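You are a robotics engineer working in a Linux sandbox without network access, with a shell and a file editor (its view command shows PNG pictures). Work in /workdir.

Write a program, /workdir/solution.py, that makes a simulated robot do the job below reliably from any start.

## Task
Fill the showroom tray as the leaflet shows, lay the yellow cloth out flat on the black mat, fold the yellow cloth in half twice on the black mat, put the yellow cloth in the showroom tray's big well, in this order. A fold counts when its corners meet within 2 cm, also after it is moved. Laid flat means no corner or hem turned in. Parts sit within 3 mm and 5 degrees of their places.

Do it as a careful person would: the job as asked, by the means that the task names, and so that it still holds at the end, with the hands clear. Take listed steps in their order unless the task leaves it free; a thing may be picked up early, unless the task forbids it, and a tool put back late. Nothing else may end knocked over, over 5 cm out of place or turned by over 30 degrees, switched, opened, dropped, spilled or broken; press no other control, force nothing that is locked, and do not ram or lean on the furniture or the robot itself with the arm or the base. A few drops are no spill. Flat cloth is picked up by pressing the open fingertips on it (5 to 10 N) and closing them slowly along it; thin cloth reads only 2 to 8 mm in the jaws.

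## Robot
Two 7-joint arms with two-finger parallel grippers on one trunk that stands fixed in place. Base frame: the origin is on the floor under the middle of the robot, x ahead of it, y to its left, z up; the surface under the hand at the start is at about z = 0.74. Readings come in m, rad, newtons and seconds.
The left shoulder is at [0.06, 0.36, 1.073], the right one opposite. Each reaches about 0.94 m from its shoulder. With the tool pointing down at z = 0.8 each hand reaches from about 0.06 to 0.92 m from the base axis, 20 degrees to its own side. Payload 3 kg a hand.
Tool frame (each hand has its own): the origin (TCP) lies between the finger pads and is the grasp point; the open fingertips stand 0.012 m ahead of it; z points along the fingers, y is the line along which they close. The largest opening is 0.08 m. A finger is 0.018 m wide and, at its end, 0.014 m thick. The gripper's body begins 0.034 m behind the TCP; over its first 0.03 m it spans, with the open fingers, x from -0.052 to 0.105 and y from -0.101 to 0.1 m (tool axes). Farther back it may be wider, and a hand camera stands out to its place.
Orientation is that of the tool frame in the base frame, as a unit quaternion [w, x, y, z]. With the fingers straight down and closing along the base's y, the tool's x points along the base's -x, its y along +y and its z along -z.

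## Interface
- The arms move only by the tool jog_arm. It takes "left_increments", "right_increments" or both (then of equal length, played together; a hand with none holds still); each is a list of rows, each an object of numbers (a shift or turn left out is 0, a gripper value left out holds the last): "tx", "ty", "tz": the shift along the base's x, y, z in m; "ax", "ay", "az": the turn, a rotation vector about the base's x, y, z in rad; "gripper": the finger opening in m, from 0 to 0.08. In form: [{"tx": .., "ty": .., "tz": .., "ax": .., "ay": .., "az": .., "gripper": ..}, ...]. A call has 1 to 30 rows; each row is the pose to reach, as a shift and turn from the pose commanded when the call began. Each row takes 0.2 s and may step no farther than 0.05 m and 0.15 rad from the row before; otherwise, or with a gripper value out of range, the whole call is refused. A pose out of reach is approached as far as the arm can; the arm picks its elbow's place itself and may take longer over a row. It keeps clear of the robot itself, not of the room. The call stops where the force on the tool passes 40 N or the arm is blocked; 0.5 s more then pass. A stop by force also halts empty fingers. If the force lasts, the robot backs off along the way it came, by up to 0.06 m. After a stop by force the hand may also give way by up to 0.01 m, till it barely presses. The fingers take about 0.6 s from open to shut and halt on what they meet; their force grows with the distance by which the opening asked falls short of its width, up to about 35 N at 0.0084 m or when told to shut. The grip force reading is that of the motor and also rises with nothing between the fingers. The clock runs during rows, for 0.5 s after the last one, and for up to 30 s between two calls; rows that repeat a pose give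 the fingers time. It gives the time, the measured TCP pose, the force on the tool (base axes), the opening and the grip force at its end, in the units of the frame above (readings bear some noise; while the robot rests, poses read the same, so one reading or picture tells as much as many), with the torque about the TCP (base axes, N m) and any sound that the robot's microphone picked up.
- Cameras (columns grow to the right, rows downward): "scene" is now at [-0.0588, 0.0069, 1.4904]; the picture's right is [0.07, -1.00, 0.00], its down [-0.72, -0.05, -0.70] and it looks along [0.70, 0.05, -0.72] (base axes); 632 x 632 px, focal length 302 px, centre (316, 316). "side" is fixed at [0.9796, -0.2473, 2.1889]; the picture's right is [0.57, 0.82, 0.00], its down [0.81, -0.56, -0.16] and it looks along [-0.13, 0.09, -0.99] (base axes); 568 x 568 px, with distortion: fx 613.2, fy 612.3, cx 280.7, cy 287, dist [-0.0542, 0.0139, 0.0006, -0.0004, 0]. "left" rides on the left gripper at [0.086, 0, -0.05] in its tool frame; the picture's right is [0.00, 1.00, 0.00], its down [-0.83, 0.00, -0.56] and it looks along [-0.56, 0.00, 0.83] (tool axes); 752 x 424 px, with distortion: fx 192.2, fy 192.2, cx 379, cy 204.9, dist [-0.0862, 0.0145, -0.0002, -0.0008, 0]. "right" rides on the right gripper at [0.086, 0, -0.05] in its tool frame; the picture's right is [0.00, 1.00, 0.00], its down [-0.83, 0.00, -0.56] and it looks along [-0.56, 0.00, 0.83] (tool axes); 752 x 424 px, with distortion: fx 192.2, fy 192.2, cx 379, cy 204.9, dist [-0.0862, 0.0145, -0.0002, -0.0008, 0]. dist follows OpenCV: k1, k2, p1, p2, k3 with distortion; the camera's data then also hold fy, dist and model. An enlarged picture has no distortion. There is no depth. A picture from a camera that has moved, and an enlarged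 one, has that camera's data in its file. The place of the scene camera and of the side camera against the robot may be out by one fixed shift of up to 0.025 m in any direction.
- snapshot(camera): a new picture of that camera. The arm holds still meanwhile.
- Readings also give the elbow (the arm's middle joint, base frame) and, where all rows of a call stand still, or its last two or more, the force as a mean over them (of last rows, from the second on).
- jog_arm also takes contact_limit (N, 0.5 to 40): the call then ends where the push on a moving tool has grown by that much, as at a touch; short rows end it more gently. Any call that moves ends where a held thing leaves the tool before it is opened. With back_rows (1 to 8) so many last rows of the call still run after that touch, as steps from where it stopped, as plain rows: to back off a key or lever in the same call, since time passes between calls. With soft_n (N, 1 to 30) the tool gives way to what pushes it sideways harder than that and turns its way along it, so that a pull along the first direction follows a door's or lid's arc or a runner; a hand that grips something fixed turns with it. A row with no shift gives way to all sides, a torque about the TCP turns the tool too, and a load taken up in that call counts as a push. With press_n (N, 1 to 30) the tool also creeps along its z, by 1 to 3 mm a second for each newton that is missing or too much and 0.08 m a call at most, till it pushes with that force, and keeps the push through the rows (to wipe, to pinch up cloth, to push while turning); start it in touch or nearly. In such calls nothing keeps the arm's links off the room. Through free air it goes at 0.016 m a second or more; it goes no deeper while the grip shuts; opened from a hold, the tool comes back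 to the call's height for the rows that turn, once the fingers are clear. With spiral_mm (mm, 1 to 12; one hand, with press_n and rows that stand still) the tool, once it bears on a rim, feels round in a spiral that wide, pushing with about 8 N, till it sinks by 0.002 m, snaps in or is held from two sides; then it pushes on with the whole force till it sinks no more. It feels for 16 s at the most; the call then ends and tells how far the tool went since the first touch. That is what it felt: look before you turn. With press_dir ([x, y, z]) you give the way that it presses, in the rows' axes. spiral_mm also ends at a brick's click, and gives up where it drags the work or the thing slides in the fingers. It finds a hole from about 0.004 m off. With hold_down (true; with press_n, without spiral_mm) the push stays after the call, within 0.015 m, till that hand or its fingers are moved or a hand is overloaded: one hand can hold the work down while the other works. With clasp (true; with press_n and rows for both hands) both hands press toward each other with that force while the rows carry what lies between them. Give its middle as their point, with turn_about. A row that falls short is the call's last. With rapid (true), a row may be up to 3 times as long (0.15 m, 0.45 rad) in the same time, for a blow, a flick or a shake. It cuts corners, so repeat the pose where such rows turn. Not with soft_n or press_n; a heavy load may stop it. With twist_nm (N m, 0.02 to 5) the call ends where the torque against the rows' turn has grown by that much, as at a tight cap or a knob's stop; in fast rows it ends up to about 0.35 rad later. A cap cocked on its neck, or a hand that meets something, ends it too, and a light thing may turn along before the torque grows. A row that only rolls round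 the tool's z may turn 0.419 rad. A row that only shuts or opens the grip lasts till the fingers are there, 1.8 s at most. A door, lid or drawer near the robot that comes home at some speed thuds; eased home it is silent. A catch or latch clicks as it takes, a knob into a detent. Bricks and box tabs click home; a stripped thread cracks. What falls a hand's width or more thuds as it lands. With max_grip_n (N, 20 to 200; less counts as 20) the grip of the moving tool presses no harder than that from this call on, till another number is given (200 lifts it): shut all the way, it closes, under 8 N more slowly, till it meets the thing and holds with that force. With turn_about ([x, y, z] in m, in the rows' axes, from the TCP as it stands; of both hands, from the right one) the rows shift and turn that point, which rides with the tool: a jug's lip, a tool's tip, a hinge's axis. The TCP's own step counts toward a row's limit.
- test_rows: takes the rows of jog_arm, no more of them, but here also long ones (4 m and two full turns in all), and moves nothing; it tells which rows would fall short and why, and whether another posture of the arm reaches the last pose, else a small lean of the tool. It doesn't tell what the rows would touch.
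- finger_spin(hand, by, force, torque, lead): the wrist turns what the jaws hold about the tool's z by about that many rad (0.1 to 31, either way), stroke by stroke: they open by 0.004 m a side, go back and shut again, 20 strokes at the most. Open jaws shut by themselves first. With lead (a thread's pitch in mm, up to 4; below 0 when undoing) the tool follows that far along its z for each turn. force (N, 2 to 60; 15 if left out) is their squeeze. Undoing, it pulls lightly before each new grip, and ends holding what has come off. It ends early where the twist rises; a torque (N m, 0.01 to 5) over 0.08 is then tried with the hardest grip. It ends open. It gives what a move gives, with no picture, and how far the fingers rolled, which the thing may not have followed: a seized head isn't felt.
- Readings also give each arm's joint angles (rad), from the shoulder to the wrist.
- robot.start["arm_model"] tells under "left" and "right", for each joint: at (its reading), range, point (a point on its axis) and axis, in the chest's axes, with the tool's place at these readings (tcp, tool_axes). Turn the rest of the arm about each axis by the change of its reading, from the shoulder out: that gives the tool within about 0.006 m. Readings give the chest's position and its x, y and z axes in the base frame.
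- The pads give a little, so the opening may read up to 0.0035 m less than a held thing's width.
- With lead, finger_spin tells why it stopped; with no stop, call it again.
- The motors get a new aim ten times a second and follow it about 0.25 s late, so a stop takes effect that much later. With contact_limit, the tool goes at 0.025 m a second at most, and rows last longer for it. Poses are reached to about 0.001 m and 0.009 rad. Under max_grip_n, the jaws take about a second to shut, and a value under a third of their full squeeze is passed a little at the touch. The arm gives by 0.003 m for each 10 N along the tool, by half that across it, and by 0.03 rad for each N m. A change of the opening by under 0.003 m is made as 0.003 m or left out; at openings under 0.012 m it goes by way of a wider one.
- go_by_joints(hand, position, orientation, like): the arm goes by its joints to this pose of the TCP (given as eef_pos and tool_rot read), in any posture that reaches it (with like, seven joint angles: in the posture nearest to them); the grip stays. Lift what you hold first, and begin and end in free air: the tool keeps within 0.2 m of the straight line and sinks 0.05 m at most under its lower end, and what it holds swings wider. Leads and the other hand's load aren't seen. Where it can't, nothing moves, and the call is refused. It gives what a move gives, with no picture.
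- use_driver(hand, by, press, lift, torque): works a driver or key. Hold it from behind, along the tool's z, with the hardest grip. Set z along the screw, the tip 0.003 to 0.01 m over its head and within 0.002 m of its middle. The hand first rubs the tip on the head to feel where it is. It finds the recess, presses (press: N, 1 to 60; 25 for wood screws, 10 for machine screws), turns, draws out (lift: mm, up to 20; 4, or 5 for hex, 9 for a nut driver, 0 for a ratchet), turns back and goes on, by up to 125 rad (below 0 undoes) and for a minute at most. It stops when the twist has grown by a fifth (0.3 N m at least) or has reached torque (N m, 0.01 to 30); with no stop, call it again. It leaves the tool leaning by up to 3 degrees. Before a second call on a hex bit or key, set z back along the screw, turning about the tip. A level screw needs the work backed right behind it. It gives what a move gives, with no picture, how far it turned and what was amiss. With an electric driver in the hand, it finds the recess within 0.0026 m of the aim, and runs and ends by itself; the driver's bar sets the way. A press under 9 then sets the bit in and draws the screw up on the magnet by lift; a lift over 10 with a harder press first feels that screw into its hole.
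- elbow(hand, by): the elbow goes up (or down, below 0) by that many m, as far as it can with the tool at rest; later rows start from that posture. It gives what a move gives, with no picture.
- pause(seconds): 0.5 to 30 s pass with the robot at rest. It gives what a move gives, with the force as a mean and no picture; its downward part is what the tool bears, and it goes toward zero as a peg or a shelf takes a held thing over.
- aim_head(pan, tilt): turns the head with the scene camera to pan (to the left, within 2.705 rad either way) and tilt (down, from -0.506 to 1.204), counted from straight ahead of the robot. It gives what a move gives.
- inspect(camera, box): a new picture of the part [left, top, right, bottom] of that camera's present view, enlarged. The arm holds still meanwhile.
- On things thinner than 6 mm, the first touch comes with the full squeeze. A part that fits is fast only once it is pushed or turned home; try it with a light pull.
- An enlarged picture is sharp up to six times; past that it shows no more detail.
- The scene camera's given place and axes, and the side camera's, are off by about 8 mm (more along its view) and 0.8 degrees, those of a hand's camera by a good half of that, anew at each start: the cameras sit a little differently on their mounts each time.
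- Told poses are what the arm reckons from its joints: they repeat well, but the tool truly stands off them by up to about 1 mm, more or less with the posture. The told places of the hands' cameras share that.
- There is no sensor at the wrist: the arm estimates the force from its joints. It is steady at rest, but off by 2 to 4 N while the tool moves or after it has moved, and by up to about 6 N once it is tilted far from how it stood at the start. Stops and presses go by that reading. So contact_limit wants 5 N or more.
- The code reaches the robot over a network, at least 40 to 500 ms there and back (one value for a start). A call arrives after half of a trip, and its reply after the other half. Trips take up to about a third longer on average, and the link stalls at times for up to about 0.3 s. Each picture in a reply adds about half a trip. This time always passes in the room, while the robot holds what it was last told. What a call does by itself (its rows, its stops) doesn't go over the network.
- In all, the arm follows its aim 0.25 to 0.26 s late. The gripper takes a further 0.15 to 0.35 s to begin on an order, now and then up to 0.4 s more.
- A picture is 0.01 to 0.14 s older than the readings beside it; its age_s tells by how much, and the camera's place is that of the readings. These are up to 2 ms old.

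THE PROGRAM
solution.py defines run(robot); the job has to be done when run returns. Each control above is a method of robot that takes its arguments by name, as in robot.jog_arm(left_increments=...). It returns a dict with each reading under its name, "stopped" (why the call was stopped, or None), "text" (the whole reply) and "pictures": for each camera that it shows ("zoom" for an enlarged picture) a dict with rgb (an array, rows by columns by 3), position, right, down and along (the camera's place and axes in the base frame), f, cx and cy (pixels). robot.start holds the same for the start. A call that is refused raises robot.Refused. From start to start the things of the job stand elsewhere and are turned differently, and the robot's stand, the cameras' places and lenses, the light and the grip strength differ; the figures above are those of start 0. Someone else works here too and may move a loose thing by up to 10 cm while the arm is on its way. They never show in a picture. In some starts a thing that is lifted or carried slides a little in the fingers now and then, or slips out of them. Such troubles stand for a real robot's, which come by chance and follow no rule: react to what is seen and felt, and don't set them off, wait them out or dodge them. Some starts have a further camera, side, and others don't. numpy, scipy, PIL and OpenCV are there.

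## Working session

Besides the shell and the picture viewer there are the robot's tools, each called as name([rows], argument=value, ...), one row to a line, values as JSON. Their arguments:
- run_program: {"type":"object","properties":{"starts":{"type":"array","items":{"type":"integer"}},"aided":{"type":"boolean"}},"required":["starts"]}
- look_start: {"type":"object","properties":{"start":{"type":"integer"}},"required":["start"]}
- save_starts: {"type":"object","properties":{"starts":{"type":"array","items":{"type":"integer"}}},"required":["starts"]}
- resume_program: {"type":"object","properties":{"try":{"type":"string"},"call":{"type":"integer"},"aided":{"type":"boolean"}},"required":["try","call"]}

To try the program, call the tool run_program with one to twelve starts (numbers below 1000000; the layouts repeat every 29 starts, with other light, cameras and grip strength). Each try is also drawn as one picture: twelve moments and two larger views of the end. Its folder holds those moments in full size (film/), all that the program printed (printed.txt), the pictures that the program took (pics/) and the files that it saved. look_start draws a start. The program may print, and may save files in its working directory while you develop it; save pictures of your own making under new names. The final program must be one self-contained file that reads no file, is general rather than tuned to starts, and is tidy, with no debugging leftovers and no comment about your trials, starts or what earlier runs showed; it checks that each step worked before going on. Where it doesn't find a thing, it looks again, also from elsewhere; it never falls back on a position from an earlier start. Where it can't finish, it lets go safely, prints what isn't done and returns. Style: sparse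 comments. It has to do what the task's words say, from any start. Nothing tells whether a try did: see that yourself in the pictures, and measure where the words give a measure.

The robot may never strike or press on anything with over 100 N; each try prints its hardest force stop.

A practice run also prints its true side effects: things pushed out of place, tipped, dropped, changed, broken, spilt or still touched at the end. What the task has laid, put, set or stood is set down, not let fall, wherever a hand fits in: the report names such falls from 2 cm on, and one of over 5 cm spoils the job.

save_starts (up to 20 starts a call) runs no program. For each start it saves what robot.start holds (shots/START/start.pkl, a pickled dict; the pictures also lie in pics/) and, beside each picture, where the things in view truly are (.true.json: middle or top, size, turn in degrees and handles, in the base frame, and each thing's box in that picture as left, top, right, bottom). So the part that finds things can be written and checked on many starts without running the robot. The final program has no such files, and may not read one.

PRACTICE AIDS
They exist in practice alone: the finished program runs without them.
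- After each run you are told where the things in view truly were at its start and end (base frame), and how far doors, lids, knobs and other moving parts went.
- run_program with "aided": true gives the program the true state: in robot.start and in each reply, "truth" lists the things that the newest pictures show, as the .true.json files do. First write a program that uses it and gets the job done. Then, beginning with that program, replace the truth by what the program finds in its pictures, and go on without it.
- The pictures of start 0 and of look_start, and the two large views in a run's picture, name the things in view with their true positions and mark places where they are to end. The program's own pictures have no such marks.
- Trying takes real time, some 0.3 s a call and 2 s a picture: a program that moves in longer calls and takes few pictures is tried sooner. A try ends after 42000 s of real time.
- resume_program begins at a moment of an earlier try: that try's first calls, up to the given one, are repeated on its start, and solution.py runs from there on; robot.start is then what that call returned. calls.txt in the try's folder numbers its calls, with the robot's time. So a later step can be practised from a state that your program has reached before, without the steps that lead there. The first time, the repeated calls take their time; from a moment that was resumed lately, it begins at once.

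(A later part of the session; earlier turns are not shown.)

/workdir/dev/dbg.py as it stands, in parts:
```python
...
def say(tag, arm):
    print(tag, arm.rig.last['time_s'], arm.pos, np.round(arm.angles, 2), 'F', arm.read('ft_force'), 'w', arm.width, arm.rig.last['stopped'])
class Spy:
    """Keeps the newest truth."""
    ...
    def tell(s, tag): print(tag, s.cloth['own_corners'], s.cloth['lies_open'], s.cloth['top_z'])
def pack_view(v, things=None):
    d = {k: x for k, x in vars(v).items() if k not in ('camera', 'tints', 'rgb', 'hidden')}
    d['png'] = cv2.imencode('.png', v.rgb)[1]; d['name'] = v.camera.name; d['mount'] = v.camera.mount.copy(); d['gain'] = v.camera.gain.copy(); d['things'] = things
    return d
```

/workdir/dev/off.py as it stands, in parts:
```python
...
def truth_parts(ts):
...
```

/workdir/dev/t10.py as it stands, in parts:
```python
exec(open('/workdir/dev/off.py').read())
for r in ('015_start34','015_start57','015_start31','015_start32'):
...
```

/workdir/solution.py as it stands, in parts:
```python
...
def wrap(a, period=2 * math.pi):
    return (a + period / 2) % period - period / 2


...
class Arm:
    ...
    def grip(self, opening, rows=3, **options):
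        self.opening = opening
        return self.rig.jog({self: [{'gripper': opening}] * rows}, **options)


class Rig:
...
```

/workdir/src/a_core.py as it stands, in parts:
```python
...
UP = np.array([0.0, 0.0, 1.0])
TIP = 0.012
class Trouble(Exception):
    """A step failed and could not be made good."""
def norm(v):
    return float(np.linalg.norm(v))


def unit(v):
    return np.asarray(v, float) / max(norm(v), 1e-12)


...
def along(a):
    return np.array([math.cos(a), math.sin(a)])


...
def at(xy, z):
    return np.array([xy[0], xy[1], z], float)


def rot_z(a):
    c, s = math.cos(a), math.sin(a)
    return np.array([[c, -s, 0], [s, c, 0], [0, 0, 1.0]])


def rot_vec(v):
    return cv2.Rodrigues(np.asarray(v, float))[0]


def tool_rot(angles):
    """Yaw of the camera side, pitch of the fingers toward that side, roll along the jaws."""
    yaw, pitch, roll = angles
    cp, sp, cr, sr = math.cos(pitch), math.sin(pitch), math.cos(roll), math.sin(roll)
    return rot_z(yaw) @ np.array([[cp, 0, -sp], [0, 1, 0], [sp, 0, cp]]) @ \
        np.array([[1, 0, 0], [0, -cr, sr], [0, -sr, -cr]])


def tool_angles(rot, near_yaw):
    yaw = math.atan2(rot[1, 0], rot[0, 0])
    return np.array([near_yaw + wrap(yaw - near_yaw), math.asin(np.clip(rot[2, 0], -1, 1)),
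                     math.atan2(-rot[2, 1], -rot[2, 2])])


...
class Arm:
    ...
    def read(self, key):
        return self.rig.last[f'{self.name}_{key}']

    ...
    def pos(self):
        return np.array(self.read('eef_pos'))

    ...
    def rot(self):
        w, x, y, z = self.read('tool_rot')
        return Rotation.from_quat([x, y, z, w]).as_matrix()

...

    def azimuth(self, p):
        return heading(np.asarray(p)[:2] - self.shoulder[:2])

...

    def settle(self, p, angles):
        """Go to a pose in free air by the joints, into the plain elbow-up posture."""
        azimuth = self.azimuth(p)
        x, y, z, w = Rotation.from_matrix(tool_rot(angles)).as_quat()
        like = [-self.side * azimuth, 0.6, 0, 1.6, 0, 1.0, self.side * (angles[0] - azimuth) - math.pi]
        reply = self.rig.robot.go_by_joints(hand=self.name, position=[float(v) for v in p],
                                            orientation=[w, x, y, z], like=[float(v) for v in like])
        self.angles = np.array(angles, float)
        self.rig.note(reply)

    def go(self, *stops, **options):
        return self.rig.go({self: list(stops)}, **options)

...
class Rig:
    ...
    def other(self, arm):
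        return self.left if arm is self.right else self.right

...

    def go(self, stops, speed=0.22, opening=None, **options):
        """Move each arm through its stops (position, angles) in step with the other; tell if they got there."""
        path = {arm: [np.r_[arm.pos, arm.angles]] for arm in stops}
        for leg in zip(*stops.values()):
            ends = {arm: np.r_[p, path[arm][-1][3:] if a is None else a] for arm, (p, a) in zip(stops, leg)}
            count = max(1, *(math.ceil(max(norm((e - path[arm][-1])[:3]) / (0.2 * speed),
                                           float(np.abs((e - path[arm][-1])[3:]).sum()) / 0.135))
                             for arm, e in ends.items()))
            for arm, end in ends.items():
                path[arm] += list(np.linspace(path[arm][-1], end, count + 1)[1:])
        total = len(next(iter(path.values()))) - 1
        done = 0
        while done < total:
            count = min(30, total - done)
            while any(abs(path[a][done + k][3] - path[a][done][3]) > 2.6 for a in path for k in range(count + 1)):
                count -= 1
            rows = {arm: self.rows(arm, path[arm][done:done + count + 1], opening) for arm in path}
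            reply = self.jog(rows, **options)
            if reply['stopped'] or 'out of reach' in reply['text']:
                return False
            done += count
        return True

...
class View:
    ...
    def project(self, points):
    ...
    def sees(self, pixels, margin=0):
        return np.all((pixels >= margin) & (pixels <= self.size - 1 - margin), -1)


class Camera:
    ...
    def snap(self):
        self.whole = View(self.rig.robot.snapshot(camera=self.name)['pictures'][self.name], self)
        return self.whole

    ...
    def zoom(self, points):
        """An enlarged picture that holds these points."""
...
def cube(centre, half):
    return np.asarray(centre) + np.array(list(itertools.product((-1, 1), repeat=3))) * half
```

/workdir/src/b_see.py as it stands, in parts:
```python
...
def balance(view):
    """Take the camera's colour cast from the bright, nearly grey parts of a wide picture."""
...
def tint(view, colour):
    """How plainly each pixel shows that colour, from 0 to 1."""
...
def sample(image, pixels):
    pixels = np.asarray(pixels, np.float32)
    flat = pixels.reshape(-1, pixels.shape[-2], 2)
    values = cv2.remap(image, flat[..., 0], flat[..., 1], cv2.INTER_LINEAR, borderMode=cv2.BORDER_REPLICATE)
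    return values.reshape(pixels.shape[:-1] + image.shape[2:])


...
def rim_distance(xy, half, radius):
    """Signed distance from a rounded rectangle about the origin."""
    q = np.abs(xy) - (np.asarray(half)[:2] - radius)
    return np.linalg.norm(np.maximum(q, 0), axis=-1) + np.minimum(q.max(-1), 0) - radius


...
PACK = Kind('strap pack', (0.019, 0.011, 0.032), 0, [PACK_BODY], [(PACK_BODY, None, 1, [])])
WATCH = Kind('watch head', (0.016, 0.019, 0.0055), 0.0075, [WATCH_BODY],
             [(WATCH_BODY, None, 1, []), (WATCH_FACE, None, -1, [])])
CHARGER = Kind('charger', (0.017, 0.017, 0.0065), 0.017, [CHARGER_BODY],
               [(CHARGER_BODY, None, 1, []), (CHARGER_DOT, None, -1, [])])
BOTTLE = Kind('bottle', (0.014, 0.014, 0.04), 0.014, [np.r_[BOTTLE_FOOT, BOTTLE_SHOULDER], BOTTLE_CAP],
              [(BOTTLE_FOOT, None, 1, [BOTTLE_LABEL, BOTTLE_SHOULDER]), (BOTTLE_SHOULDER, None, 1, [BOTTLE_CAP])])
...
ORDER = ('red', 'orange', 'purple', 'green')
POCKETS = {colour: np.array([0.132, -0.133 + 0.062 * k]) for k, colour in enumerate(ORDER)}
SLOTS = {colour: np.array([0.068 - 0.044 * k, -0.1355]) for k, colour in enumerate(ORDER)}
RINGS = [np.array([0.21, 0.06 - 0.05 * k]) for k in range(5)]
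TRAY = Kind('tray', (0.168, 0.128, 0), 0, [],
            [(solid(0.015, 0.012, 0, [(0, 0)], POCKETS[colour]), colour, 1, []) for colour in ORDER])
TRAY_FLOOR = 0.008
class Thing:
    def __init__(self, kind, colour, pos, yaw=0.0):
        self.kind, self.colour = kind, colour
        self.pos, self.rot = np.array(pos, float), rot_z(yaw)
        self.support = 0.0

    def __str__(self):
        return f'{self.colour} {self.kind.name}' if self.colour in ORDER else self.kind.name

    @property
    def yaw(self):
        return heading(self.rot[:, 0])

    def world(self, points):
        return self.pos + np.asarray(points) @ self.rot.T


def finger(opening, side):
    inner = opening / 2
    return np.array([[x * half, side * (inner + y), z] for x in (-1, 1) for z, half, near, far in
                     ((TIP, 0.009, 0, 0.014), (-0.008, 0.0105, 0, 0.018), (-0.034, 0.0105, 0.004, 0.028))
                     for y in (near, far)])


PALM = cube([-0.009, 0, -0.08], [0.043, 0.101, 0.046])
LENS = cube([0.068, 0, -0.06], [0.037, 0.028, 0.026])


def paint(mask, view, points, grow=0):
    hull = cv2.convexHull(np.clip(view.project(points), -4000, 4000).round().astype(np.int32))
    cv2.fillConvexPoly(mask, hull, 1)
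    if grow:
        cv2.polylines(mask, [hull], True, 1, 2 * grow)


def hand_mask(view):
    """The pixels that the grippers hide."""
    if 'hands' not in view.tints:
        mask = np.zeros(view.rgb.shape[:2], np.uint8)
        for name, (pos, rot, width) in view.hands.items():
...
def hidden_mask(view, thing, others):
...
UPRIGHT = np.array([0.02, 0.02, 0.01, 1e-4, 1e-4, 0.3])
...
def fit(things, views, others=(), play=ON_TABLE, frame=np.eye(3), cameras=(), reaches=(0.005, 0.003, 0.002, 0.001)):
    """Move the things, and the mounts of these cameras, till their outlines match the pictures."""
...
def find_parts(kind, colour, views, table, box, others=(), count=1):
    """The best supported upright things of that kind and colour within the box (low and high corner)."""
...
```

```bash
cd /workdir; python3 - <<'EOF'
s=open('src/a_core.py').read()
a=s.index("def tool_rot(angles):"); b=s.index("def tool_angles")
s=s[:a]+'''def tool_rot(angles):
    """Yaw of the camera side, pitch of the fingers toward that side, roll along the jaws."""
    yaw, pitch, roll = np.moveaxis(np.asarray(angles, float), -1, 0)
    return Rotation.from_euler('ZYX', np.stack([yaw, -pitch, roll + math.pi], -1)).as_matrix()


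'''+s[b:]
a=s.index("    def azimuth(self, p):"); b=s.index("    def settle(")
s=s[:a]+'''    @property
    def pose(self):
        return np.r_[self.pos, self.angles]

    def azimuth(self, p):
        out = np.asarray(p)[..., :2] - self.shoulder[:2]
        return np.arctan2(out[..., 1], out[..., 0])

    def wrist(self, poses):
        axis = tool_rot(poses[..., 3:])[..., 2]
        back = poses[..., :3] - self.hand_length * axis
        out = back - self.shoulder
        out = out - (out * axis).sum(-1, keepdims=True) * axis
        return back - self.hand_offset * out / np.linalg.norm(out, axis=-1, keepdims=True)

    def slack(self, poses):
        """Reach to spare at these poses (position and angles), in m; below 0 also past the wrist's range."""
        poses = np.asarray(poses, float)
        turn = self.side * (poses[..., 3] - self.azimuth(poses))
        spare = self.stretch - np.linalg.norm(self.wrist(poses) - self.shoulder, axis=-1)
        return np.where((turn < -0.35) | (turn > 5.0), -1.0, spare)

    def unwrap(self, poses):
        """The same poses, their yaws turned into the wrist's range."""
        poses = np.array(poses, float)
        azimuth = self.azimuth(poses)
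        poses[..., 3] = azimuth + self.side * ((self.side * (poses[..., 3] - azimuth) + 0.8) % (2 * math.pi) - 0.8)
        return poses

'''+s[b:]
s=s.replace('''    def settle(self, p, angles):
        """Go to a pose in free air by the joints, into the plain elbow-up posture."""
        azimuth = self.azimuth(p)
''','''    def settle(self, pose):
        """Go to a pose in free air by the joints, into the plain elbow-up posture."""
        p, angles, azimuth = pose[:3], pose[3:], self.azimuth(pose)
''')
a=s.index("    def go(self, stops, speed"); b=s.index("        total = len(next")
s=s[:a]+'''    def go(self, stops, speed=0.22, opening=None, **options):
        """Move each arm through its poses, in step with the other; tell whether they got there."""
        path = {arm: [arm.pose] for arm in stops}
        for ends in zip(*stops.values()):
            count = max(row_count(end - path[arm][-1], speed) for arm, end in zip(stops, ends))
            for arm, end in zip(stops, ends):
                path[arm] += list(np.linspace(path[arm][-1], end, count + 1)[1:])
'''+s[b:]
s=s.replace('''def tool_angles''','''def row_count(change, speed):
    return max(1, math.ceil(max(norm(change[:3]) / (0.2 * speed), np.abs(change[3:]).sum() / 0.135)))


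def raised(pose, by):
    return pose + np.array([0, 0, by, 0, 0, 0])


def level(pose, z):
    return raised(pose, z - pose[2])


def tool_angles''')
s=s.replace("self.rig.go({self: list(stops)}, **options)","self.rig.go({self: stops}, **options)")
open('src/a_core.py','w').write(s)

s=open('src/b_see.py').read()
s+='''

def button_side(view, watch, others):
    """+1 if the watch head's button is on its +x side, -1 if opposite, 0 if this view doesn't tell."""
    side = 1 if (view.eye - watch.pos) @ watch.rot[:, 0] > 0 else -1
    spot = np.array([[0, y, z] for y in (-0.001, 0, 0.001) for z in (-0.0012, -0.0004, 0.0004)])
    pixels = view.project(watch.world([(spot + [0.016, y, 0]) * [side, side, 1] for y in (0.007, -0.007, -0.001)]))
    if not view.sees(pixels, 2).all() or sample(hidden_mask(view, watch, others), pixels).any():
        return 0
    button, *plain = sample(tint(view, watch.colour), pixels).mean(1)
    if min(plain) < 0.4:
        return 0
    return side if button < 0.5 * min(plain) else -side if button > 0.8 * min(plain) else 0


def find_leaflet(views, tray, table):
    """A point on the leaning leaflet behind the tray and its normal, from where the views agree."""
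    greys = [cv2.GaussianBlur(view.rgb.mean(-1).astype(np.float32), (0, 0), 0.008 * view.focal[0]) for view in views]
    across, up = np.meshgrid(np.linspace(-0.08, 0.2, 50), np.linspace(0.02, 0.16, 25))

    def plane(p):
        return at(tray.world([p[0], 0, 0]), table), rot_z(tray.yaw + p[1]) @ rot_vec([0, p[2], 0])

    def discord(p):
        foot, axes = plane(p)
        points = foot + across[..., None] * axes[:, 1] + up[..., None] * axes[:, 2]
        shots = [(sample(grey, px), view.sees(px)) for view, grey in zip(views, greys) for px in [view.project(points)]]
        return -sum(np.corrcoef(a[m & n], b[m & n])[0, 1] for (a, m), (b, n) in itertools.combinations(shots, 2)
                    if (m & n).sum() > 300) / math.comb(len(views), 2)

    guess = min(itertools.product(np.arange(0.26, 0.42, 0.012), np.arange(-0.24, 0.25, 0.08), (0.35, 0.5)), key=discord)
    best = optimize.minimize(discord, guess, method='Nelder-Mead')
    foot, axes = plane(best.x)
    return (foot, -axes[:, 0]) if best.fun < -0.85 else None
'''
open('src/b_see.py','w').write(s)
EOF
cat > src/c_room.py <<'EOF'


# ---------------------------------------------------------------- what is where, and ways through it

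STOCK = [(PACK, colour) for colour in ORDER] + [(WATCH, colour) for colour in ORDER] + \
    [(CHARGER, 'blue')] * 4 + [(BOTTLE, 'sky')]
LENS_PLACE = np.array([0.086, 0, -0.05])
LENS_AXIS = np.array([-0.56, 0, 0.83])

# centre, half sizes, corner radius and height of the tray's plate and walls, in its own frame
TRAY_WALLS = [((0.082, -0.04), (0.168, 0.128), 0, 0), (RINGS[4], (0.018, 0.018), 0.018, 0.013)] + \
    [((0.087 * k, 0), (0.002, 0.091), 0, 0.021) for k in (-1, 1)] + \
    [((0, 0.089 * k), (0.089, 0.002), 0, 0.021) for k in (-1, 1)] + \
    [(slot, (0.015, 0.023), 0, 0.014) for slot in SLOTS.values()]


def lattice(xs, ys, zs):
    return np.array(list(itertools.product(xs, ys, zs)), float)


HAND_POINTS = np.concatenate([
    lattice(np.linspace(-0.052, 0.034, 6), np.linspace(-0.101, 0.101, 13), [-0.034]),
    lattice([-0.052], np.linspace(-0.101, 0.101, 13), [-0.055, -0.08]),
    lattice([-0.055], [-0.03, 0, 0.03], [-0.105, -0.13, -0.16]),
    lattice(np.linspace(0.05, 0.105, 5), np.linspace(-0.028, 0.028, 4), [-0.034]),
    lattice([0.105], [-0.028, 0.028], [-0.075])])


def hand_points(opening):
    fingers = [[x * half, side * (opening / 2 + y * thick), z] for side in (-1, 1) for x in (-1, 0, 1)
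               for y in (0, 0.5, 1) for z, half, thick in
               ((TIP, 0.009, 0.014), (0.002, 0.0095, 0.016), (-0.01, 0.0105, 0.019), (-0.024, 0.0105, 0.026))]
    return np.r_[fingers, HAND_POINTS]


class Room:
    def __init__(self, rig):
        self.rig = rig
        self.table = 0.74
        self.tray = self.leaflet = self.mat = None
        self.parts = []

    # -- free space

    def blocks(self, skip):
        """Upright prisms that stand in the way: (owner, centre, yaw, half sizes, corner radius, top)."""
        blocks = []
        for part in self.parts:
            if part not in skip:
                points = part.world(np.concatenate(part.kind.bodies))
                if abs(part.rot[2, 2]) > 0.98:
                    shape = part.pos[:2], part.yaw, part.kind.half[:2], part.kind.radius
                else:
                    centre, size, turn = cv2.minAreaRect(points[:, :2].astype(np.float32) * 1000)
                    shape = np.array(centre) / 1000, math.radians(turn), np.array(size) / 2000, 0
                blocks.append((part, *shape, points[:, 2].max()))
        if self.tray:
            blocks += [(None, self.tray.world(at(centre, 0))[:2], self.tray.yaw, half, radius,
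                        self.tray.pos[2] + height - 0.002) for centre, half, radius, height in TRAY_WALLS]
        return blocks

    def gaps(self, arm, poses, shape, skip=()):
        """For each pose, how far the hand (points in its frame) keeps from each part, and (None) from the rest."""
        poses = np.asarray(poses, float).reshape(-1, 6)
        points = poses[:, None, :3] + shape @ tool_rot(poses[:, 3:]).transpose(0, 2, 1)
        wrist = arm.wrist(poses)[:, None] + 0.065 * np.r_[[-UP], [at(0.7 * along(k), -0.7) for k in range(6)]]
        points = np.concatenate([points, wrist], axis=1).astype(np.float32)
        rest = np.minimum(points[..., 2].min(1) - self.table + 0.01,
                          np.linalg.norm(poses[:, :2] - self.rig.other(arm).pos[:2], axis=1) - 0.24)
        if self.leaflet:
            rest = np.minimum(rest, ((points - self.leaflet[0]) @ self.leaflet[1]).min(1) - 0.005)
        gaps = {None: rest}
        for owner, centre, yaw, half, radius, top in self.blocks(skip):
            near = (points[..., 2] < top + 0.02) & (np.abs(points[..., 0] - centre[0]) < norm(half) + 0.02)
            gap = np.full(points.shape[:2], 0.02)
            gap[near] = np.maximum(rim_distance((points[near][:, :2] - centre) @ rot_z(yaw)[:2, :2], half, radius),
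                                   points[near][:, 2] - top)
            gaps[owner] = np.minimum(gaps.get(owner, 1), gap.min(1))
        return gaps

    def gap(self, arm, poses, shape, skip=()):
        return np.min(list(self.gaps(arm, poses, shape, skip).values()), axis=0)

    def route(self, arm, end, heights, shape, skip=()):
        """Stops from the present pose to a pose over the end, at the first of these heights that has a free way."""
        start = arm.pose
        vias = lattice(np.arange(0.55, 0.9, 0.05), (start[1] + end[1]) / 2 + np.arange(-0.25, 0.26, 0.05), [0])[:, :2]
        detour = np.linalg.norm(vias - start[:2], axis=1) + np.linalg.norm(vias - end[:2], axis=1)
        for z in heights:
            a, b = level(start, z), level(end, z)
            ways = [[a, b]]
            for via in vias[np.argsort(detour)][:40]:
                ways += [[a, np.r_[via, z, (a[3:] + b[3:]) / 2], b], [a, np.r_[via, a[2:]], np.r_[via, b[2:]], b]]
            needed = min(0.008, self.gap(arm, [a, b], shape, skip).min() - 0.001)
            spare = min(0.008, arm.slack([a, b]).min() - 0.002)
            if needed < 0.001:
                continue
            for way in ways:
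                poses = np.concatenate([np.linspace(p, q, 1 + row_count(q - p, 0.07)) for p, q in zip(way, way[1:])])
                if arm.slack(poses).min() >= spare and self.gap(arm, poses, shape, skip).min() >= needed:
                    return way
        return None

    def travel(self, arm, end, opening=None):
        """Take the empty hand over everything to this pose."""
        self.untwist(arm)
        z = max(min(arm.pos[2], end[2]), self.table + 0.11)
        way = self.route(arm, end, (z, z + 0.05, z + 0.1), hand_points(opening or arm.opening))
        if way is None:
            return False
        if arm.pos[2] < way[0][2] - 0.002:
            if not arm.go(way[0]):
                return False
        return arm.go(*way[1:-1], *([way[-1]] if end[2] < way[-1][2] - 0.002 else []), end, opening=opening)

    def untwist(self, arm):
        """Bring a shoulder that has wound itself up back into the plain posture."""
        if abs(arm.read('joint angles')[2]) > 1.2:
            high = level(arm.pose, max(arm.pos[2], self.table + 0.22))
            arm.go(high)
            high[:2] = arm.shoulder[:2] + 0.62 * along(arm.azimuth(high))
            try:
                arm.settle(high)
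            except self.rig.robot.Refused:
                pass

    def park(self, arm):
        y = 0.55 if arm.side > 0 else self.tray.pos[1] - 0.06
        end = np.array([0.6, y, self.table + 0.24, 0, 0, 0])
        end[3] = arm.azimuth(end) + arm.side * np.clip(arm.side * (arm.angles[0] - arm.azimuth(arm.pos)), 0, 4.5)
        if norm(arm.pos - end[:3]) > 0.02:
            self.travel(arm, end)

    # -- looking

    def aim(self, arm, target, eyes, opening=None):
        """Put the hand's camera at the first of these places from which it can face the target."""
        for eye in eyes:
            angles = lattice(np.arange(24) * math.pi / 12, (0, 0.2, 0.4, 0.6, 0.75), [0])
            rots = tool_rot(angles)
            poses = arm.unwrap(np.c_[eye - rots @ LENS_PLACE, angles])
            off = np.arccos(np.clip(rots @ LENS_AXIS @ unit(target - eye), -1, 1))
            good = (off < 0.3) & (arm.slack(poses) > 0.012) & (poses[:, 2] > self.table + 0.1) & \
                (self.gap(arm, poses, hand_points(0.08)) > 0.008)
            cost = np.where(good, off + 0.15 * np.abs(poses[:, 3] - arm.angles[0]), np.inf)
            if good.any() and self.travel(arm, poses[np.argmin(cost)], opening):
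                return True
        return False

    def look_down(self, arm, spot, half, height=0.3):
        target = at(spot, self.table)
        back = at(unit(arm.shoulder[:2] - target[:2]), 0)
        if self.aim(arm, target, [target + height * UP + back * d for d in (0, 0.05, 0.1, 0.18, 0.26)], opening=0.08):
            return [arm.camera.zoom(cube(target, [half, half, 0]))]
        return []

    def find_tray(self):
        """Find the tray, and from several sides of it the right camera's mount error."""
        rig, arm = self.rig, self.rig.right
        balance(rig.head.whole or rig.head.snap())
        self.park(rig.left)
        for spot in ((0.74, -0.33), (0.72, -0.15), (0.6, -0.4), (0.7, 0.05)):
            self.aim(arm, at(spot, self.table), [at(spot, self.table + 0.32) - [0.1, 0, 0]])
            balance(arm.camera.snap())
            self.tray = find_tray(arm.camera.whole, self.table)
            if self.tray:
                break
        else:
            raise Trouble('the tray was not found')
        self.tray.pos[2] = self.table + TRAY_FLOOR
        row = self.tray.world(at((POCKETS['red'] + POCKETS['green']) / 2, 0))
        views, wide = [arm.camera.whole], [arm.camera.whole]
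        for offset in ((-0.13, 0, 0.17), (-0.02, -0.12, 0.17), (0.07, -0.03, 0.18), (0.02, 0.1, 0.2)):
            if self.aim(arm, row, [row + offset + [-d, 0, 0] for d in (0, 0.02, 0.05)]):
                views.append(arm.camera.zoom(self.tray.world(np.concatenate([e[0] for e in TRAY.edges])) +
                                             cube([0, 0, 0], 0.012)[:, None]))
        fit([self.tray], views, play=UPRIGHT, cameras=[arm.camera],
            reaches=(0.012, 0.012, 0.008, 0.005, 0.003, 0.002, 0.001, 0.001))
        if self.tray.support < 0.7:
            raise Trouble('the tray could not be measured')
        self.table = self.tray.pos[2] - TRAY_FLOOR
        return views

    def find_leaflet(self):
        arm, views = self.rig.right, []
        target = self.tray.world([0.36, 0.06, 0.08])
        for side in (0.0, 0.12, 0.24, -0.1):
            if self.aim(arm, self.tray.world([0.1, side, 0]), [self.tray.world([0.1, side, 0.28])]):
                views.append(arm.camera.zoom(cube(target, [0.06, 0.16, 0.09])))
            if len(views) > 1:
                self.leaflet = find_leaflet(views[-2:], self.tray, self.table)
                if self.leaflet:
                    return
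        self.leaflet = self.tray.world([0.255, 0, 0]), self.tray.rot @ [-0.92, 0, 0.39]

    def survey(self, wanted):
        """Find the wanted parts afresh: first beside the tray, then all over the table."""
        right, left = self.rig.right, self.rig.left
        rounds = [[(right, (x, y)) for x, y in ((0.17, 0.17), (0.15, 0.3), (0.05, 0.31), (-0.04, 0.3), (-0.03, 0.17))],
                  [(right, (x, y)) for x, y in ((0.07, 0.2), (0, 0), (0.17, -0.02), (0.07, -0.15))],
                  [(left, (x, y)) for x, y in ((0, 0.45), (0.18, 0.42), (0.1, 0.6))]]
        boxes = [((-0.13, 0.1), (0.3, 0.42)), ((-0.13, -0.3), (0.33, 0.45)), ((-0.13, -0.3), (0.36, 0.75))]
        wanted, views = list(wanted), []
        for stops, box in zip(rounds, boxes):
            if stops[0][0] is left:
                self.park(right)
            for arm, spot in stops:
                views += self.look_down(arm, self.tray.world(at(spot, 0))[:2], 0.11)
            if stops[0][0] is left:
                self.park(left)
            for kind, colour in dict.fromkeys(wanted):
                for part in find_parts(kind, colour, views, self.table, self.tray.pos[:2] + np.array(box),
                                       self.parts, wanted.count((kind, colour))):
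                    self.parts.append(part)
                    wanted.remove((kind, colour))
            if not wanted:
                break
        fit([part for part in self.parts if not part.placed], views, self.parts, reaches=(0.003, 0.002, 0.001))
        return wanted

    def calibrate(self):
        """Find the mount errors of the head's and the left hand's cameras from the parts."""
        rig = self.rig
        middle = np.mean([part.pos for part in self.parts], axis=0)
        self.park(rig.right)
        calibrate(rig.head, [rig.head.zoom([part.pos + cube([0, 0, 0], 0.04) for part in self.parts])],
                  self.parts, self.table)
        views = []
        target = at(middle[:2] + [-0.02, 0.06], self.table)
        for offset in ((-0.1, 0.1, 0.24), (0.02, 0.2, 0.22), (0, 0.04, 0.26)):
            back = at(unit(rig.left.shoulder[:2] - target[:2]), 0)
            if self.aim(rig.left, target, [target + offset + back * d for d in (0, 0.04, 0.08, 0.14)]):
                if not views:
                    balance(rig.left.camera.snap())
                views.append(rig.left.camera.zoom(cube(target, [0.12, 0.12, 0])))
        if views:
            calibrate(rig.left.camera, views, self.parts, self.table)
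        self.park(rig.left)
EOF
python3 - <<'EOF'
s=open('/workdir/src/b_see.py').read()
s=s.replace("        self.support = 0.0\n","        self.support = 0.0\n        self.placed = self.button_known = False\n")
open('/workdir/src/b_see.py','w').write(s)
exec(open('/workdir/dev/off.py').read())
a=np.array([0.7,0.3,-0.2]); yaw,pitch,roll=a
cp, sp, cr, sr = math.cos(pitch), math.sin(pitch), math.cos(roll), math.sin(roll)
print(np.abs(rot_z(yaw) @ np.array([[cp, 0, -sp], [0, 1, 0], [sp, 0, cp]]) @ np.array([[1, 0, 0], [0, -cr, sr], [0, -sr, -cr]])-tool_rot(a)).max(), tool_angles(tool_rot(a),0))
EOF
```

```text
3.3306690738754696e-16 [ 0.7  0.3 -0.2]
```

```bash
cd /workdir; cat > src/d_tray.py <<'EOF'


# ---------------------------------------------------------------- filling the tray

PITCHES = np.array([0, 0.2, 0.35, 0.5, 0.65, 0.8])
IN_HAND = np.array([0.003, 0.0003, 0.003, 0.005, 0.1, 0.005])
LOOSE = np.array([0.01, 0.01, 0.003, 0.05, 0.05, 0.3])


def turns_of(kind):
    return np.arange(24) * math.pi / 12 if kind.round else np.arange(4) * math.pi / 2


def span(kind, turn):
    """Width between the jaws when the hand is turned by this against the thing."""
    return 0.019 if kind is BOTTLE else 2 * kind.half[int(abs(math.cos(turn)) > 0.7)]


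def hold_poses(arm, kind, pos, yaw):
    """Hand poses for an upright thing, by turn and pitch; low things are held clear of the pockets' rims."""
    turn, pitch = np.meshgrid(turns_of(kind), PITCHES, indexing='ij')
    if kind.half[2] > 0.01:
        ahead, rise = 0 * pitch, kind.half[2] - (0.012 if kind is PACK else 0.007) + 0 * pitch
    else:
        ahead = 0.006 * pitch * np.cos(pitch) - TIP * np.sin(pitch)
        rise = 0.0035 - kind.half[2] + 0.009 * np.sin(pitch) + TIP * np.cos(pitch)
    yaw = yaw + turn
    return arm.unwrap(np.stack([pos[0] + ahead * np.cos(yaw), pos[1] + ahead * np.sin(yaw), pos[2] + rise,
                                yaw, pitch, 0 * yaw], -1))


def mismatch(part, goal):
    """Distance, height, tilt and turn of a part against its place."""
    period = {PACK: math.pi, WATCH: 2 * math.pi}.get(part.kind, 1e-9)
    return (norm((part.pos - goal.pos)[:2]), abs(part.pos[2] - goal.pos[2]), math.acos(min(1, part.rot[2, 2])),
            abs(wrap(part.yaw - goal.yaw, period)))


class Filler:
    def __init__(self, room):
        self.room, self.rig = room, room.rig
        tray = room.tray

        def place(kind, colour, xy):
            return Thing(kind, colour, tray.world(at(xy, kind.half[2])), tray.yaw - math.pi / 2)

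        self.steps = [[place(CHARGER, 'blue', ring) for ring in RINGS[:4]],
                      [place(WATCH, colour, POCKETS[colour]) for colour in ORDER],
                      [place(PACK, colour, SLOTS[colour]) for colour in ORDER],
                      [place(BOTTLE, 'sky', RINGS[4])]]
        self.yard = cv2.convexHull(np.array([part.pos[:2] for part in room.parts], np.float32))
        self.failed = {}

    # -- planning

    def holds(self, arm, part, pos, yaw, margin):
        poses = hold_poses(arm, part.kind, pos, yaw)
        widths = np.array([span(part.kind, turn) for turn in turns_of(part.kind)])
        gaps = {}
        for width in set(widths):
            rows = widths == width
            for owner, gap in self.room.gaps(arm, poses[rows], hand_points(width + margin), [part]).items():
                gaps.setdefault(owner, np.zeros(poses.shape[:2]))[rows] = gap.reshape(-1, len(PITCHES))
        return poses, np.minimum(arm.slack(poses), arm.slack(raised(poses, 0.09))), gaps

    def rate(self, arm, part, pos, yaw, margin=0.011):
        poses, slack, gaps = self.holds(arm, part, pos, yaw, margin)
        gap = np.min(list(gaps.values()), axis=0)
        score = np.minimum(gap, 0.008) + 0.3 * np.minimum(slack, 0.03) - 0.006 * PITCHES
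        for name, pose in self.failed.get(part, ()):
            if name == arm.name:
                score -= 0.01 * (np.linalg.norm((poses - pose) * [1, 1, 1, 0.03, 0.03, 0], axis=-1) < 0.012)
        return np.where((gap > 0.002) & (slack > 0.004), score, -np.inf), poses

    def pairing(self, part, take, put):
        """The best (score, turn index, pitch index, hand pose at the goal) for these two ratings."""
        index = np.arange(len(take[0]))
        period = {PACK: 2, WATCH: 4}.get(part.kind, 1)
        swing = np.abs(take[1][:, None, :, 3] - put[1][None, :, :, 3])
        total = np.where(((index[:, None] - index) % period == 0)[..., None],
                         take[0][:, None] + put[0][None] - 0.001 * swing, -np.inf)
        i, j, p = np.unravel_index(np.argmax(total), total.shape)
        return total[i, j, p], i, p, put[1][j, p]

    def spots(self, part):
        """Free places on the table and in the big well, the roomiest first."""
        room, height = self.room, part.kind.half[2]
        low, high = self.yard.min((0, 1)), self.yard.max((0, 1))
        spots = [at(xy, room.table + height) for xy in
                 itertools.product(np.arange(low[0], high[0], 0.02), np.arange(low[1], high[1], 0.02))
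                 if cv2.pointPolygonTest(self.yard, tuple(map(float, xy)), True) > 0.015]
        spots += list(room.tray.world(lattice((-0.055, -0.03, -0.005), (-0.055, -0.025, 0, 0.025, 0.055), [height])))
        others = [other for other in room.parts if other is not part]

        def merit(spot):
            far = [(norm((other.pos - spot)[:2]), other) for other in others]
            if min(d for d, _ in far) < 0.05:
                return -1
            clash = [d for d, other in far if not other.placed and (other.kind.half[2] > 0.01) != (height > 0.01)]
            return min(clash + [0.14]) + 0.3 * min(0.08, *(d for d, _ in far)) - 0.03 * norm(spot - part.pos)

        return sorted((spot for spot in spots if merit(spot) > 0), key=merit, reverse=True)

    def aside(self, part, puts=None):
        """A move to a free spot from which the right hand gets the part (to one of these goals)."""
        right, best = self.rig.right, None
        for arm in (right, self.rig.left):
            take, found = self.rate(arm, part, part.pos, part.yaw), 0
            if take[0].max() == -np.inf:
                continue
            for rank, spot in enumerate(self.spots(part)):
                options = []
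                for yaw in [0.0] if part.kind.round else np.arange(0, math.pi * (1 + (part.kind is WATCH)), math.pi / 6):
                    first = self.pairing(part, take, self.rate(arm, part, spot, yaw))
                    if first[0] > -np.inf:
                        again = self.rate(right, part, spot, yaw)
                        then = max(self.pairing(part, again, put)[0] for put in puts) if puts else again[0].max()
                        options.append((first[0] + then - 0.0002 * rank, arm, part, *first[1:],
                                        Thing(part.kind, part.colour, spot, yaw)))
                options = [option for option in options if option[0] > -np.inf]
                best = max(options + [best] * bool(best), key=lambda option: option[0], default=None)
                found += bool(options)
                if found >= 6:
                    break
            if best:
                return best[1:]
        return None

    def unblock(self, part, depth=0):
        """A move that takes away something that keeps the hands from this part."""
        crowds = []
        for arm in self.rig.arms:
            _, slack, gaps = self.holds(arm, part, part.pos, part.yaw, 0.011)
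            for index in zip(*np.nonzero(slack > 0.004)):
                crowd = [owner for owner, gap in gaps.items() if gap[index] <= 0.002]
                if crowd and all(owner and not owner.placed for owner in crowd):
                    crowds.append((len(crowd) + 0.7 * (arm.side > 0) + 0.5 * PITCHES[index[1]], crowd))
        blockers = list(dict.fromkeys(owner for _, crowd in sorted(crowds, key=lambda c: c[0]) for owner in crowd))
        for blocker in blockers:
            move = self.aside(blocker)
            if move:
                return move
        return next(filter(None, (self.unblock(blocker, depth + 1) for blocker in blockers if depth < 1)), None)

    def plan(self, goals):
        right, direct, wanted = self.rig.right, [], []
        for part in self.room.parts:
            own = [goal for goal in goals if (goal.kind, goal.colour) == (part.kind, part.colour)][:1]
            if own and not part.placed:
                put = self.rate(right, part, own[0].pos, own[0].yaw, 0.006)
                score, *move = self.pairing(part, self.rate(right, part, part.pos, part.yaw), put)
                direct.append((score, right, part, *move, own[0]))
                wanted.append((part, put))
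        best = max(direct, key=lambda move: move[0])
        if best[0] > -np.inf:
            return best[1:]
        moves = itertools.chain((self.aside(part, [put]) for part, put in wanted),
                                (self.unblock(part) for part, _ in wanted))
        return next(filter(None, moves), None)

    # -- looking

    def close_view(self, arm, part):
        return arm.camera.zoom(part.world(cube([0, 0, 0], part.kind.half + 0.012)))

    def read_button(self, watch):
        """Turn the watch head's frame so that its button is on the +x side."""
        room, arm = self.room, self.rig.right
        sights = sorted(((side, swing) for side in (0, math.pi) for swing in (0, 0.5, -0.5)),
                        key=lambda s: abs(s[1]) + 0.5 * math.cos(watch.yaw + sum(s) - arm.azimuth(watch.pos)))
        for side, swing in sights:
            eye = watch.pos + at(0.15 * along(watch.yaw + side + swing), 0.17)
            line = np.linspace(watch.pos, eye, 40)[:20]
            if any((np.maximum(rim_distance((line[:, :2] - centre) @ rot_z(yaw)[:2, :2], half, radius), line[:, 2] - top)
                    < 0.01).any() for owner, centre, yaw, half, radius, top in room.blocks([watch]) if top > room.table + 0.03):
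                continue
            if not room.aim(arm, watch.pos, [eye]):
                continue
            view, seen = self.close_view(arm, watch), copy.copy(watch)
            others = [part for part in room.parts if part is not watch]
            fit([seen], [view], others, reaches=(0.005, 0.003, 0.002, 0.001, 0.001))
            if seen.support < 0.4:
                return False
            side = button_side(view, seen, others)
            if side:
                watch.rot, watch.button_known = seen.rot @ rot_z(math.pi * (side < 0)), True
                return True
        return True

    def strays(self, view):
        """The loose parts that should show in this view but are no longer where they were."""
        room, gone = self.room, []
        for part in room.parts:
            others = [other for other in room.parts if other is not part]
            pixels = view.project(part.world(cube([0, 0, 0], part.kind.half)))
            if not part.placed and norm(part.pos - view.eye) < 0.3 and view.sees(pixels).all() and \
                    sample(hidden_mask(view, part, others), pixels).mean() < 0.3:
                seen = copy.copy(part)
                fit([seen], [view], others, reaches=(0.004, 0.002, 0.001))
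                if seen.support < 0.15 or norm(seen.pos - part.pos) > 0.006:
                    gone.append(part)
        return gone

    def refind(self, parts):
        room = self.room
        room.parts = [part for part in room.parts if part not in parts]
        self.room.park(self.rig.left)
        missing = room.survey([(part.kind, part.colour) for part in parts])
        if missing:
            raise Trouble('not found: ' + ', '.join(str(Thing(kind, colour, UP)) for kind, colour in missing))

    # -- moving

    def take(self, arm, part, turn, pitch):
        """Grip the part; tell the hand's pose if that worked."""
        room, kind = self.room, part.kind
        width = span(kind, turns_of(kind)[turn])
        pose = hold_poses(arm, kind, part.pos, part.yaw)[turn, pitch]
        if not room.travel(arm, level(pose, room.table + 0.105), width + 0.011):
            self.failed.setdefault(part, []).append((arm.name, pose))
            return None
        gone = self.strays(arm.camera.snap())
        before, others = copy.copy(part), [other for other in room.parts if other is not part]
        fit([part], [self.close_view(arm, part)], others, reaches=(0.006, 0.004, 0.002, 0.001, 0.001))
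        if part.support < 0.35 or gone:
            self.refind(set(gone) | ({part} if part.support < 0.35 else set()))
            return None
        pose = hold_poses(arm, kind, part.pos, part.yaw)[turn, pitch]
        if norm(part.pos - before.pos) > 0.002 and self.rate(arm, part, part.pos, part.yaw)[0][turn, pitch] == -np.inf:
            return None
        if arm.go(level(pose, arm.pos[2] - 0.004), pose, speed=0.05, contact_limit=8):
            arm.grip(0.0, rows=1, max_grip_n=22)
            if -0.005 < arm.width - width < 0.003:
                return pose
            arm.grip(width + 0.011, rows=1)
        arm.go(level(arm.pose, room.table + 0.105))
        self.failed.setdefault(part, []).append((arm.name, pose))
        self.refind([part])
        return None

    def carry(self, arm, part, end):
        """Take the held part, as low as the way allows, to over this pose."""
        room = self.room
        offset, turn = (part.pos - arm.pos) @ arm.rot, arm.rot.T @ part.rot
        half = part.kind.half
        load = offset + lattice(np.linspace(-1, 1, 5), np.linspace(-1, 1, 5), (-1, 0)) * half @ turn.T
        hang = arm.pos[2] - part.pos[2] + half[2]
        way = room.route(arm, end, room.table + hang + np.array([0.038, 0.048, 0.07, 0.1]),
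                         np.r_[hand_points(arm.width), load], [part])
        arrived = bool(way) and arm.go(way[0], speed=0.08) and arm.go(*way[1:], speed=0.15)
        part.pos, part.rot = arm.pos + arm.rot @ offset, arm.rot @ turn
        return arrived

    def lower(self, arm, part, goal):
        """Bring the held part down into its place, from where it is seen to sit in the fingers."""
        seen = copy.copy(part)
        fit([seen], [self.close_view(arm, part)], play=IN_HAND, frame=arm.rot,
            reaches=(0.008, 0.006, 0.004, 0.002, 0.001, 0.001))
        note('in hand', part, seen, arm)
        if seen.support < 0.3:
            seen = part
        offset, pose = (seen.pos - arm.pos) @ arm.rot, arm.pose
        lean = seen.rot[:, 2] @ at(along(pose[3]), 0)
        pose[4] += math.asin(lean) * (abs(lean) > 0.03)
        pose[5] = 0
        if not part.kind.round:
            pose[3] += wrap(goal.yaw - seen.yaw, math.pi)
        pose[:3] = goal.pos + 0.001 * UP - tool_rot(pose[3:]) @ offset
        above = raised(pose, 0.017 if part.kind.half[2] > 0.01 else 0.007)
        arm.go(level(pose, max(arm.pos[2] - 0.004, above[2])), above, speed=0.05, contact_limit=8)
        arm.go(pose, speed=0.012, contact_limit=7)
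        note('lowered', part, arm.pos - pose[:3], arm.read('ft_force'))
        part.pos, part.rot = arm.pos + arm.rot @ offset, rot_z(goal.yaw + wrap(seen.yaw - goal.yaw, 2 * math.pi) // 1e9)

    def move(self, arm, part, turn, pitch, end, goal):
        room, kind = self.room, part.kind
        if self.take(arm, part, turn, pitch) is None:
            return
        width = span(kind, turns_of(kind)[turn])
        if not self.carry(arm, part, end):
            note('carry failed', part, arm.width, self.rig.last['stopped'])
            if arm.width > width - 0.006:
                raise Trouble(f'no way to carry the {part}')
            arm.go(level(arm.pose, room.table + 0.12))
            self.refind([part])
            return
        self.lower(arm, part, goal)
        arm.grip(width + 0.007, rows=1)
        arm.go(raised(arm.pose, 0.03), level(arm.pose, room.table + 0.115), speed=0.12)
        part.pos, part.rot = goal.pos.copy(), goal.rot.copy()
        fit([part], [self.close_view(arm, part)], room.parts, play=LOOSE * [1, 1, 0.01, 1, 1, 1],
            reaches=(0.005, 0.003, 0.002, 0.001, 0.001))
        note('set down', part, goal, mismatch(part, goal))
        if part.support < 0.3:
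            self.refind([part])
        elif any(goal in step for step in self.steps) and np.all(np.array(mismatch(part, goal)) < [0.0025, 0.002, 0.06, 0.07]):
            part.placed = goal

    def fill(self):
        room, rig = self.room, self.rig
        for _ in range(60):
            filled = [part.placed for part in room.parts]
            goals = next(filter(None, ([goal for goal in step if goal not in filled] for step in self.steps)), None)
            if not goals:
                return
            if goals[0].kind is WATCH:
                room.park(rig.left)
                lost = [part for part in room.parts if part.kind is WATCH and not part.button_known and
                        not self.read_button(part)]
                if lost:
                    self.refind(lost)
                    continue
            move = self.plan(goals)
            if move is None:
                raise Trouble(f'no way to get at the {goals[0]}')
            room.park(rig.other(move[0]))
            note('move', move)
            self.move(*move)
        raise Trouble('the tray is not filled')
EOF
cat > src/f_main.py <<'EOF'


# ---------------------------------------------------------------- the job

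def fill_tray(room):
    room.find_tray()
    room.find_leaflet()
    missing = room.survey(STOCK)
    if missing:
        raise Trouble('not all parts were found')
    room.calibrate()
    Filler(room).fill()
EOF
cat > dev/hooks.py <<'EOF'

VIEWS = []; SPY = []
def _hook(name):
    plain = getattr(Camera, name)
    def f(self, *a, **k):
        v = plain(self, *a, **k)
        import inspect as _i
        VIEWS.append((_i.stack()[1].function + '/' + _i.stack()[2].function + '@%.0f' % SPY[0].t, pack_view(v, SPY[0].things)))
        return v
    setattr(Camera, name, f)
_hook('snap'); _hook('zoom')
def true_of(part):
    c = [t for t in SPY[0].things if t['name'].endswith(part.kind.name) and (part.colour not in ORDER or t['name'].startswith(part.colour))]
    return min(c, key=lambda t: norm(np.array(t['centre']) - part.pos)) if c else None
def vs(part):
    t = true_of(part)
    if not t: return 'no truth s%.2f' % part.support
    return 'err %s yaw %.0f tilt %.0f/%s s%.2f' % (np.round((part.pos - t['centre']) * 1000, 1), 0 if part.kind.round else math.degrees(wrap(part.yaw - math.radians(t['yaw']))), math.degrees(math.acos(min(1, part.rot[2, 2]))), t.get('tilt'), part.support)
def note(tag, *a):
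    t = '%.0f' % SPY[0].t
    if tag == 'move':
        arm, part, turn, pitch, end, goal = a[0]
        print(t, 'MOVE', arm.name, part, part.pos, 'turn', turn, 'pitch', PITCHES[pitch], '->', end[:4], 'q', np.round(arm.read('joint angles'), 1))
    elif tag == 'in hand':
        print(t, '  hand: shift', np.round((a[1].pos - a[0].pos) @ a[2].rot * 1000, 1), vs(a[1]), 'w', a[2].width)
    elif tag == 'set down':
        tr = true_of(a[0])
        print(t, '  down:', np.round(np.array(a[2]) * [1000, 1000, 57, 57], 1), vs(a[0]), 'true-goal', tr and np.round((tr['centre'] - a[1].pos) * 1000, 1), tr and tr['yaw'])
    else:
        print(t, ' ', tag, *a)
def guarded(robot, job):
    robot = Spy(robot); SPY.append(robot)
    try:
        job(robot)
    except Exception:
        import traceback; traceback.print_exc()
    pickle.dump(VIEWS, open('views.pkl', 'wb'))
EOF
cat > dev/m_tray.py <<'EOF'

def job(robot):
    room = Room(Rig(robot))
    room.find_tray(); print('tray', room.tray.pos, room.tray.yaw, room.tray.support, room.rig.right.camera.mount * 1000, robot.t)
    room.find_leaflet(); print('leaflet', room.leaflet, robot.t)
    print('missing', room.survey(STOCK), robot.t)
    room.calibrate(); print('mounts', room.rig.left.camera.mount * 1000, room.rig.head.mount * 1000, robot.t)
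    Filler(room).fill()
    print('FILLED')
def run(robot): guarded(robot, job)
EOF
cat > dev/mk.sh <<'EOF'
#!/bin/bash
cd /workdir; cat src/*.py dev/dbg.py dev/hooks.py dev/$1.py > solution.py; python3 -m py_compile solution.py; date
EOF
chmod +x dev/mk.sh; sed -i 's/, rot_z(goal.yaw + wrap(seen.yaw - goal.yaw, 2 \* math.pi) \/\/ 1e9)/, goal.rot.copy()/' src/d_tray.py; dev/mk.sh m_tray
cat > dev/t11.py <<'EOF'
# offline planner check on all layouts
exec(open('/workdir/dev/off.py').read())
def note(*a): pass
class Rob:
    pass
for s in map(int,sys.argv[1:]) if sys.argv[1:] else range(29):
    t0=time.time()
    rob=Rob(); rob.start=pickle.load(open(f'shots/{s}/start.pkl','rb')); rig=Rig(rob); room=Room(rig); T=true_things(s)
    w=np.array([t for t in T if 'well' in t['name']][0]['top'])
    room.tray=Thing(TRAY,None,w); room.parts=truth_parts(T); room.leaflet=(w+[0.275,0,-0.008],np.array([-0.88,0,0.47]))
    rig.last=dict(rig.last); rig.last['left_eef_pos']=[0.6,0.55,0.98]; rig.last['right_eef_pos']=[0.6,w[1]-0.06,0.98]
    F=Filler(room); log=[]
    for _ in range(40):
        filled=[p.placed for p in room.parts]
        goals=next(filter(None,([g for g in st if g not in filled] for st in F.steps)),None)
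        if not goals: break
        m=F.plan(goals)
        if m is None: log.append('STUCK '+str(goals[0])+str([p.pos for p in room.parts if p.kind is goals[0].kind and not p.placed])); break
        arm,part,turn,pitch,end,goal=m
        fin=any(goal in st for st in F.steps)
        log.append(('' if fin else '['+arm.name[0].upper())+part.kind.name[0]+str(pitch)+('' if fin else ']'))
        part.pos,part.rot=goal.pos.copy(),goal.rot.copy(); part.placed=goal if fin else False
    print(s,len(room.parts),len(log),' '.join(log),'%.0fs'%(time.time()-t0))
EOF
python3 dev/t11.py
```

```text
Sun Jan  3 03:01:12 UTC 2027Traceback (most recent call last):
  File "/workdir/dev/t11.py", line 17, in <module>
    m=F.plan(goals)
  File "/workdir/src/d_tray.py", line 150, in plan
    put = self.rate(right, part, own[0].pos, own[0].yaw, 0.006)
  File "/workdir/src/d_tray.py", line 67, in rate
    poses, slack, gaps = self.holds(arm, part, pos, yaw, margin)
                         ~~~~~~~~~~^^^^^^^^^^^^^^^^^^^^^^^^^^^^^
  File "/workdir/src/d_tray.py", line 64, in holds
    return poses, np.minimum(arm.slack(poses), arm.slack(raised(poses, 0.09))), gaps
                             ~~~~~~~~~^^^^^^^
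  File "/workdir/src/a_core.py", line 132, in slack
    spare = self.stretch - np.linalg.norm(self.wrist(poses) - self.shoulder, axis=-1)
                                          ~~~~~~~~~~^^^^^^^
  File "/workdir/src/a_core.py", line 122, in wrist
    axis = tool_rot(poses[..., 3:])[..., 2]
           ~~~~~~~~^^^^^^^^^^^^^^^^
  File "/workdir/src/a_core.py", line 59, in tool_rot
    return Rotation.from_euler('ZYX', np.stack([yaw, -pitch, roll + math.pi], -1)).as_matrix()
           ~~~~~~~~~~~~~~~~~~~^^^^^^^^^^^^^^^^^^^^^^^^^^^^^^^^^^^^^^^^^^^^^^^^^^^^
  File "scipy/spatial/transform/_rotation.pyx", line 1428, in scipy.spatial.transform._rotation.Rotation.from_euler
  File "scipy/spatial/transform/_rotation.pyx", line 541, in scipy.spatial.transform._rotation._format_angles
ValueError: Expected `angles` to be at most 2-dimensional with width equal to number of axes specified, got (24, 6, 3) for shape
```

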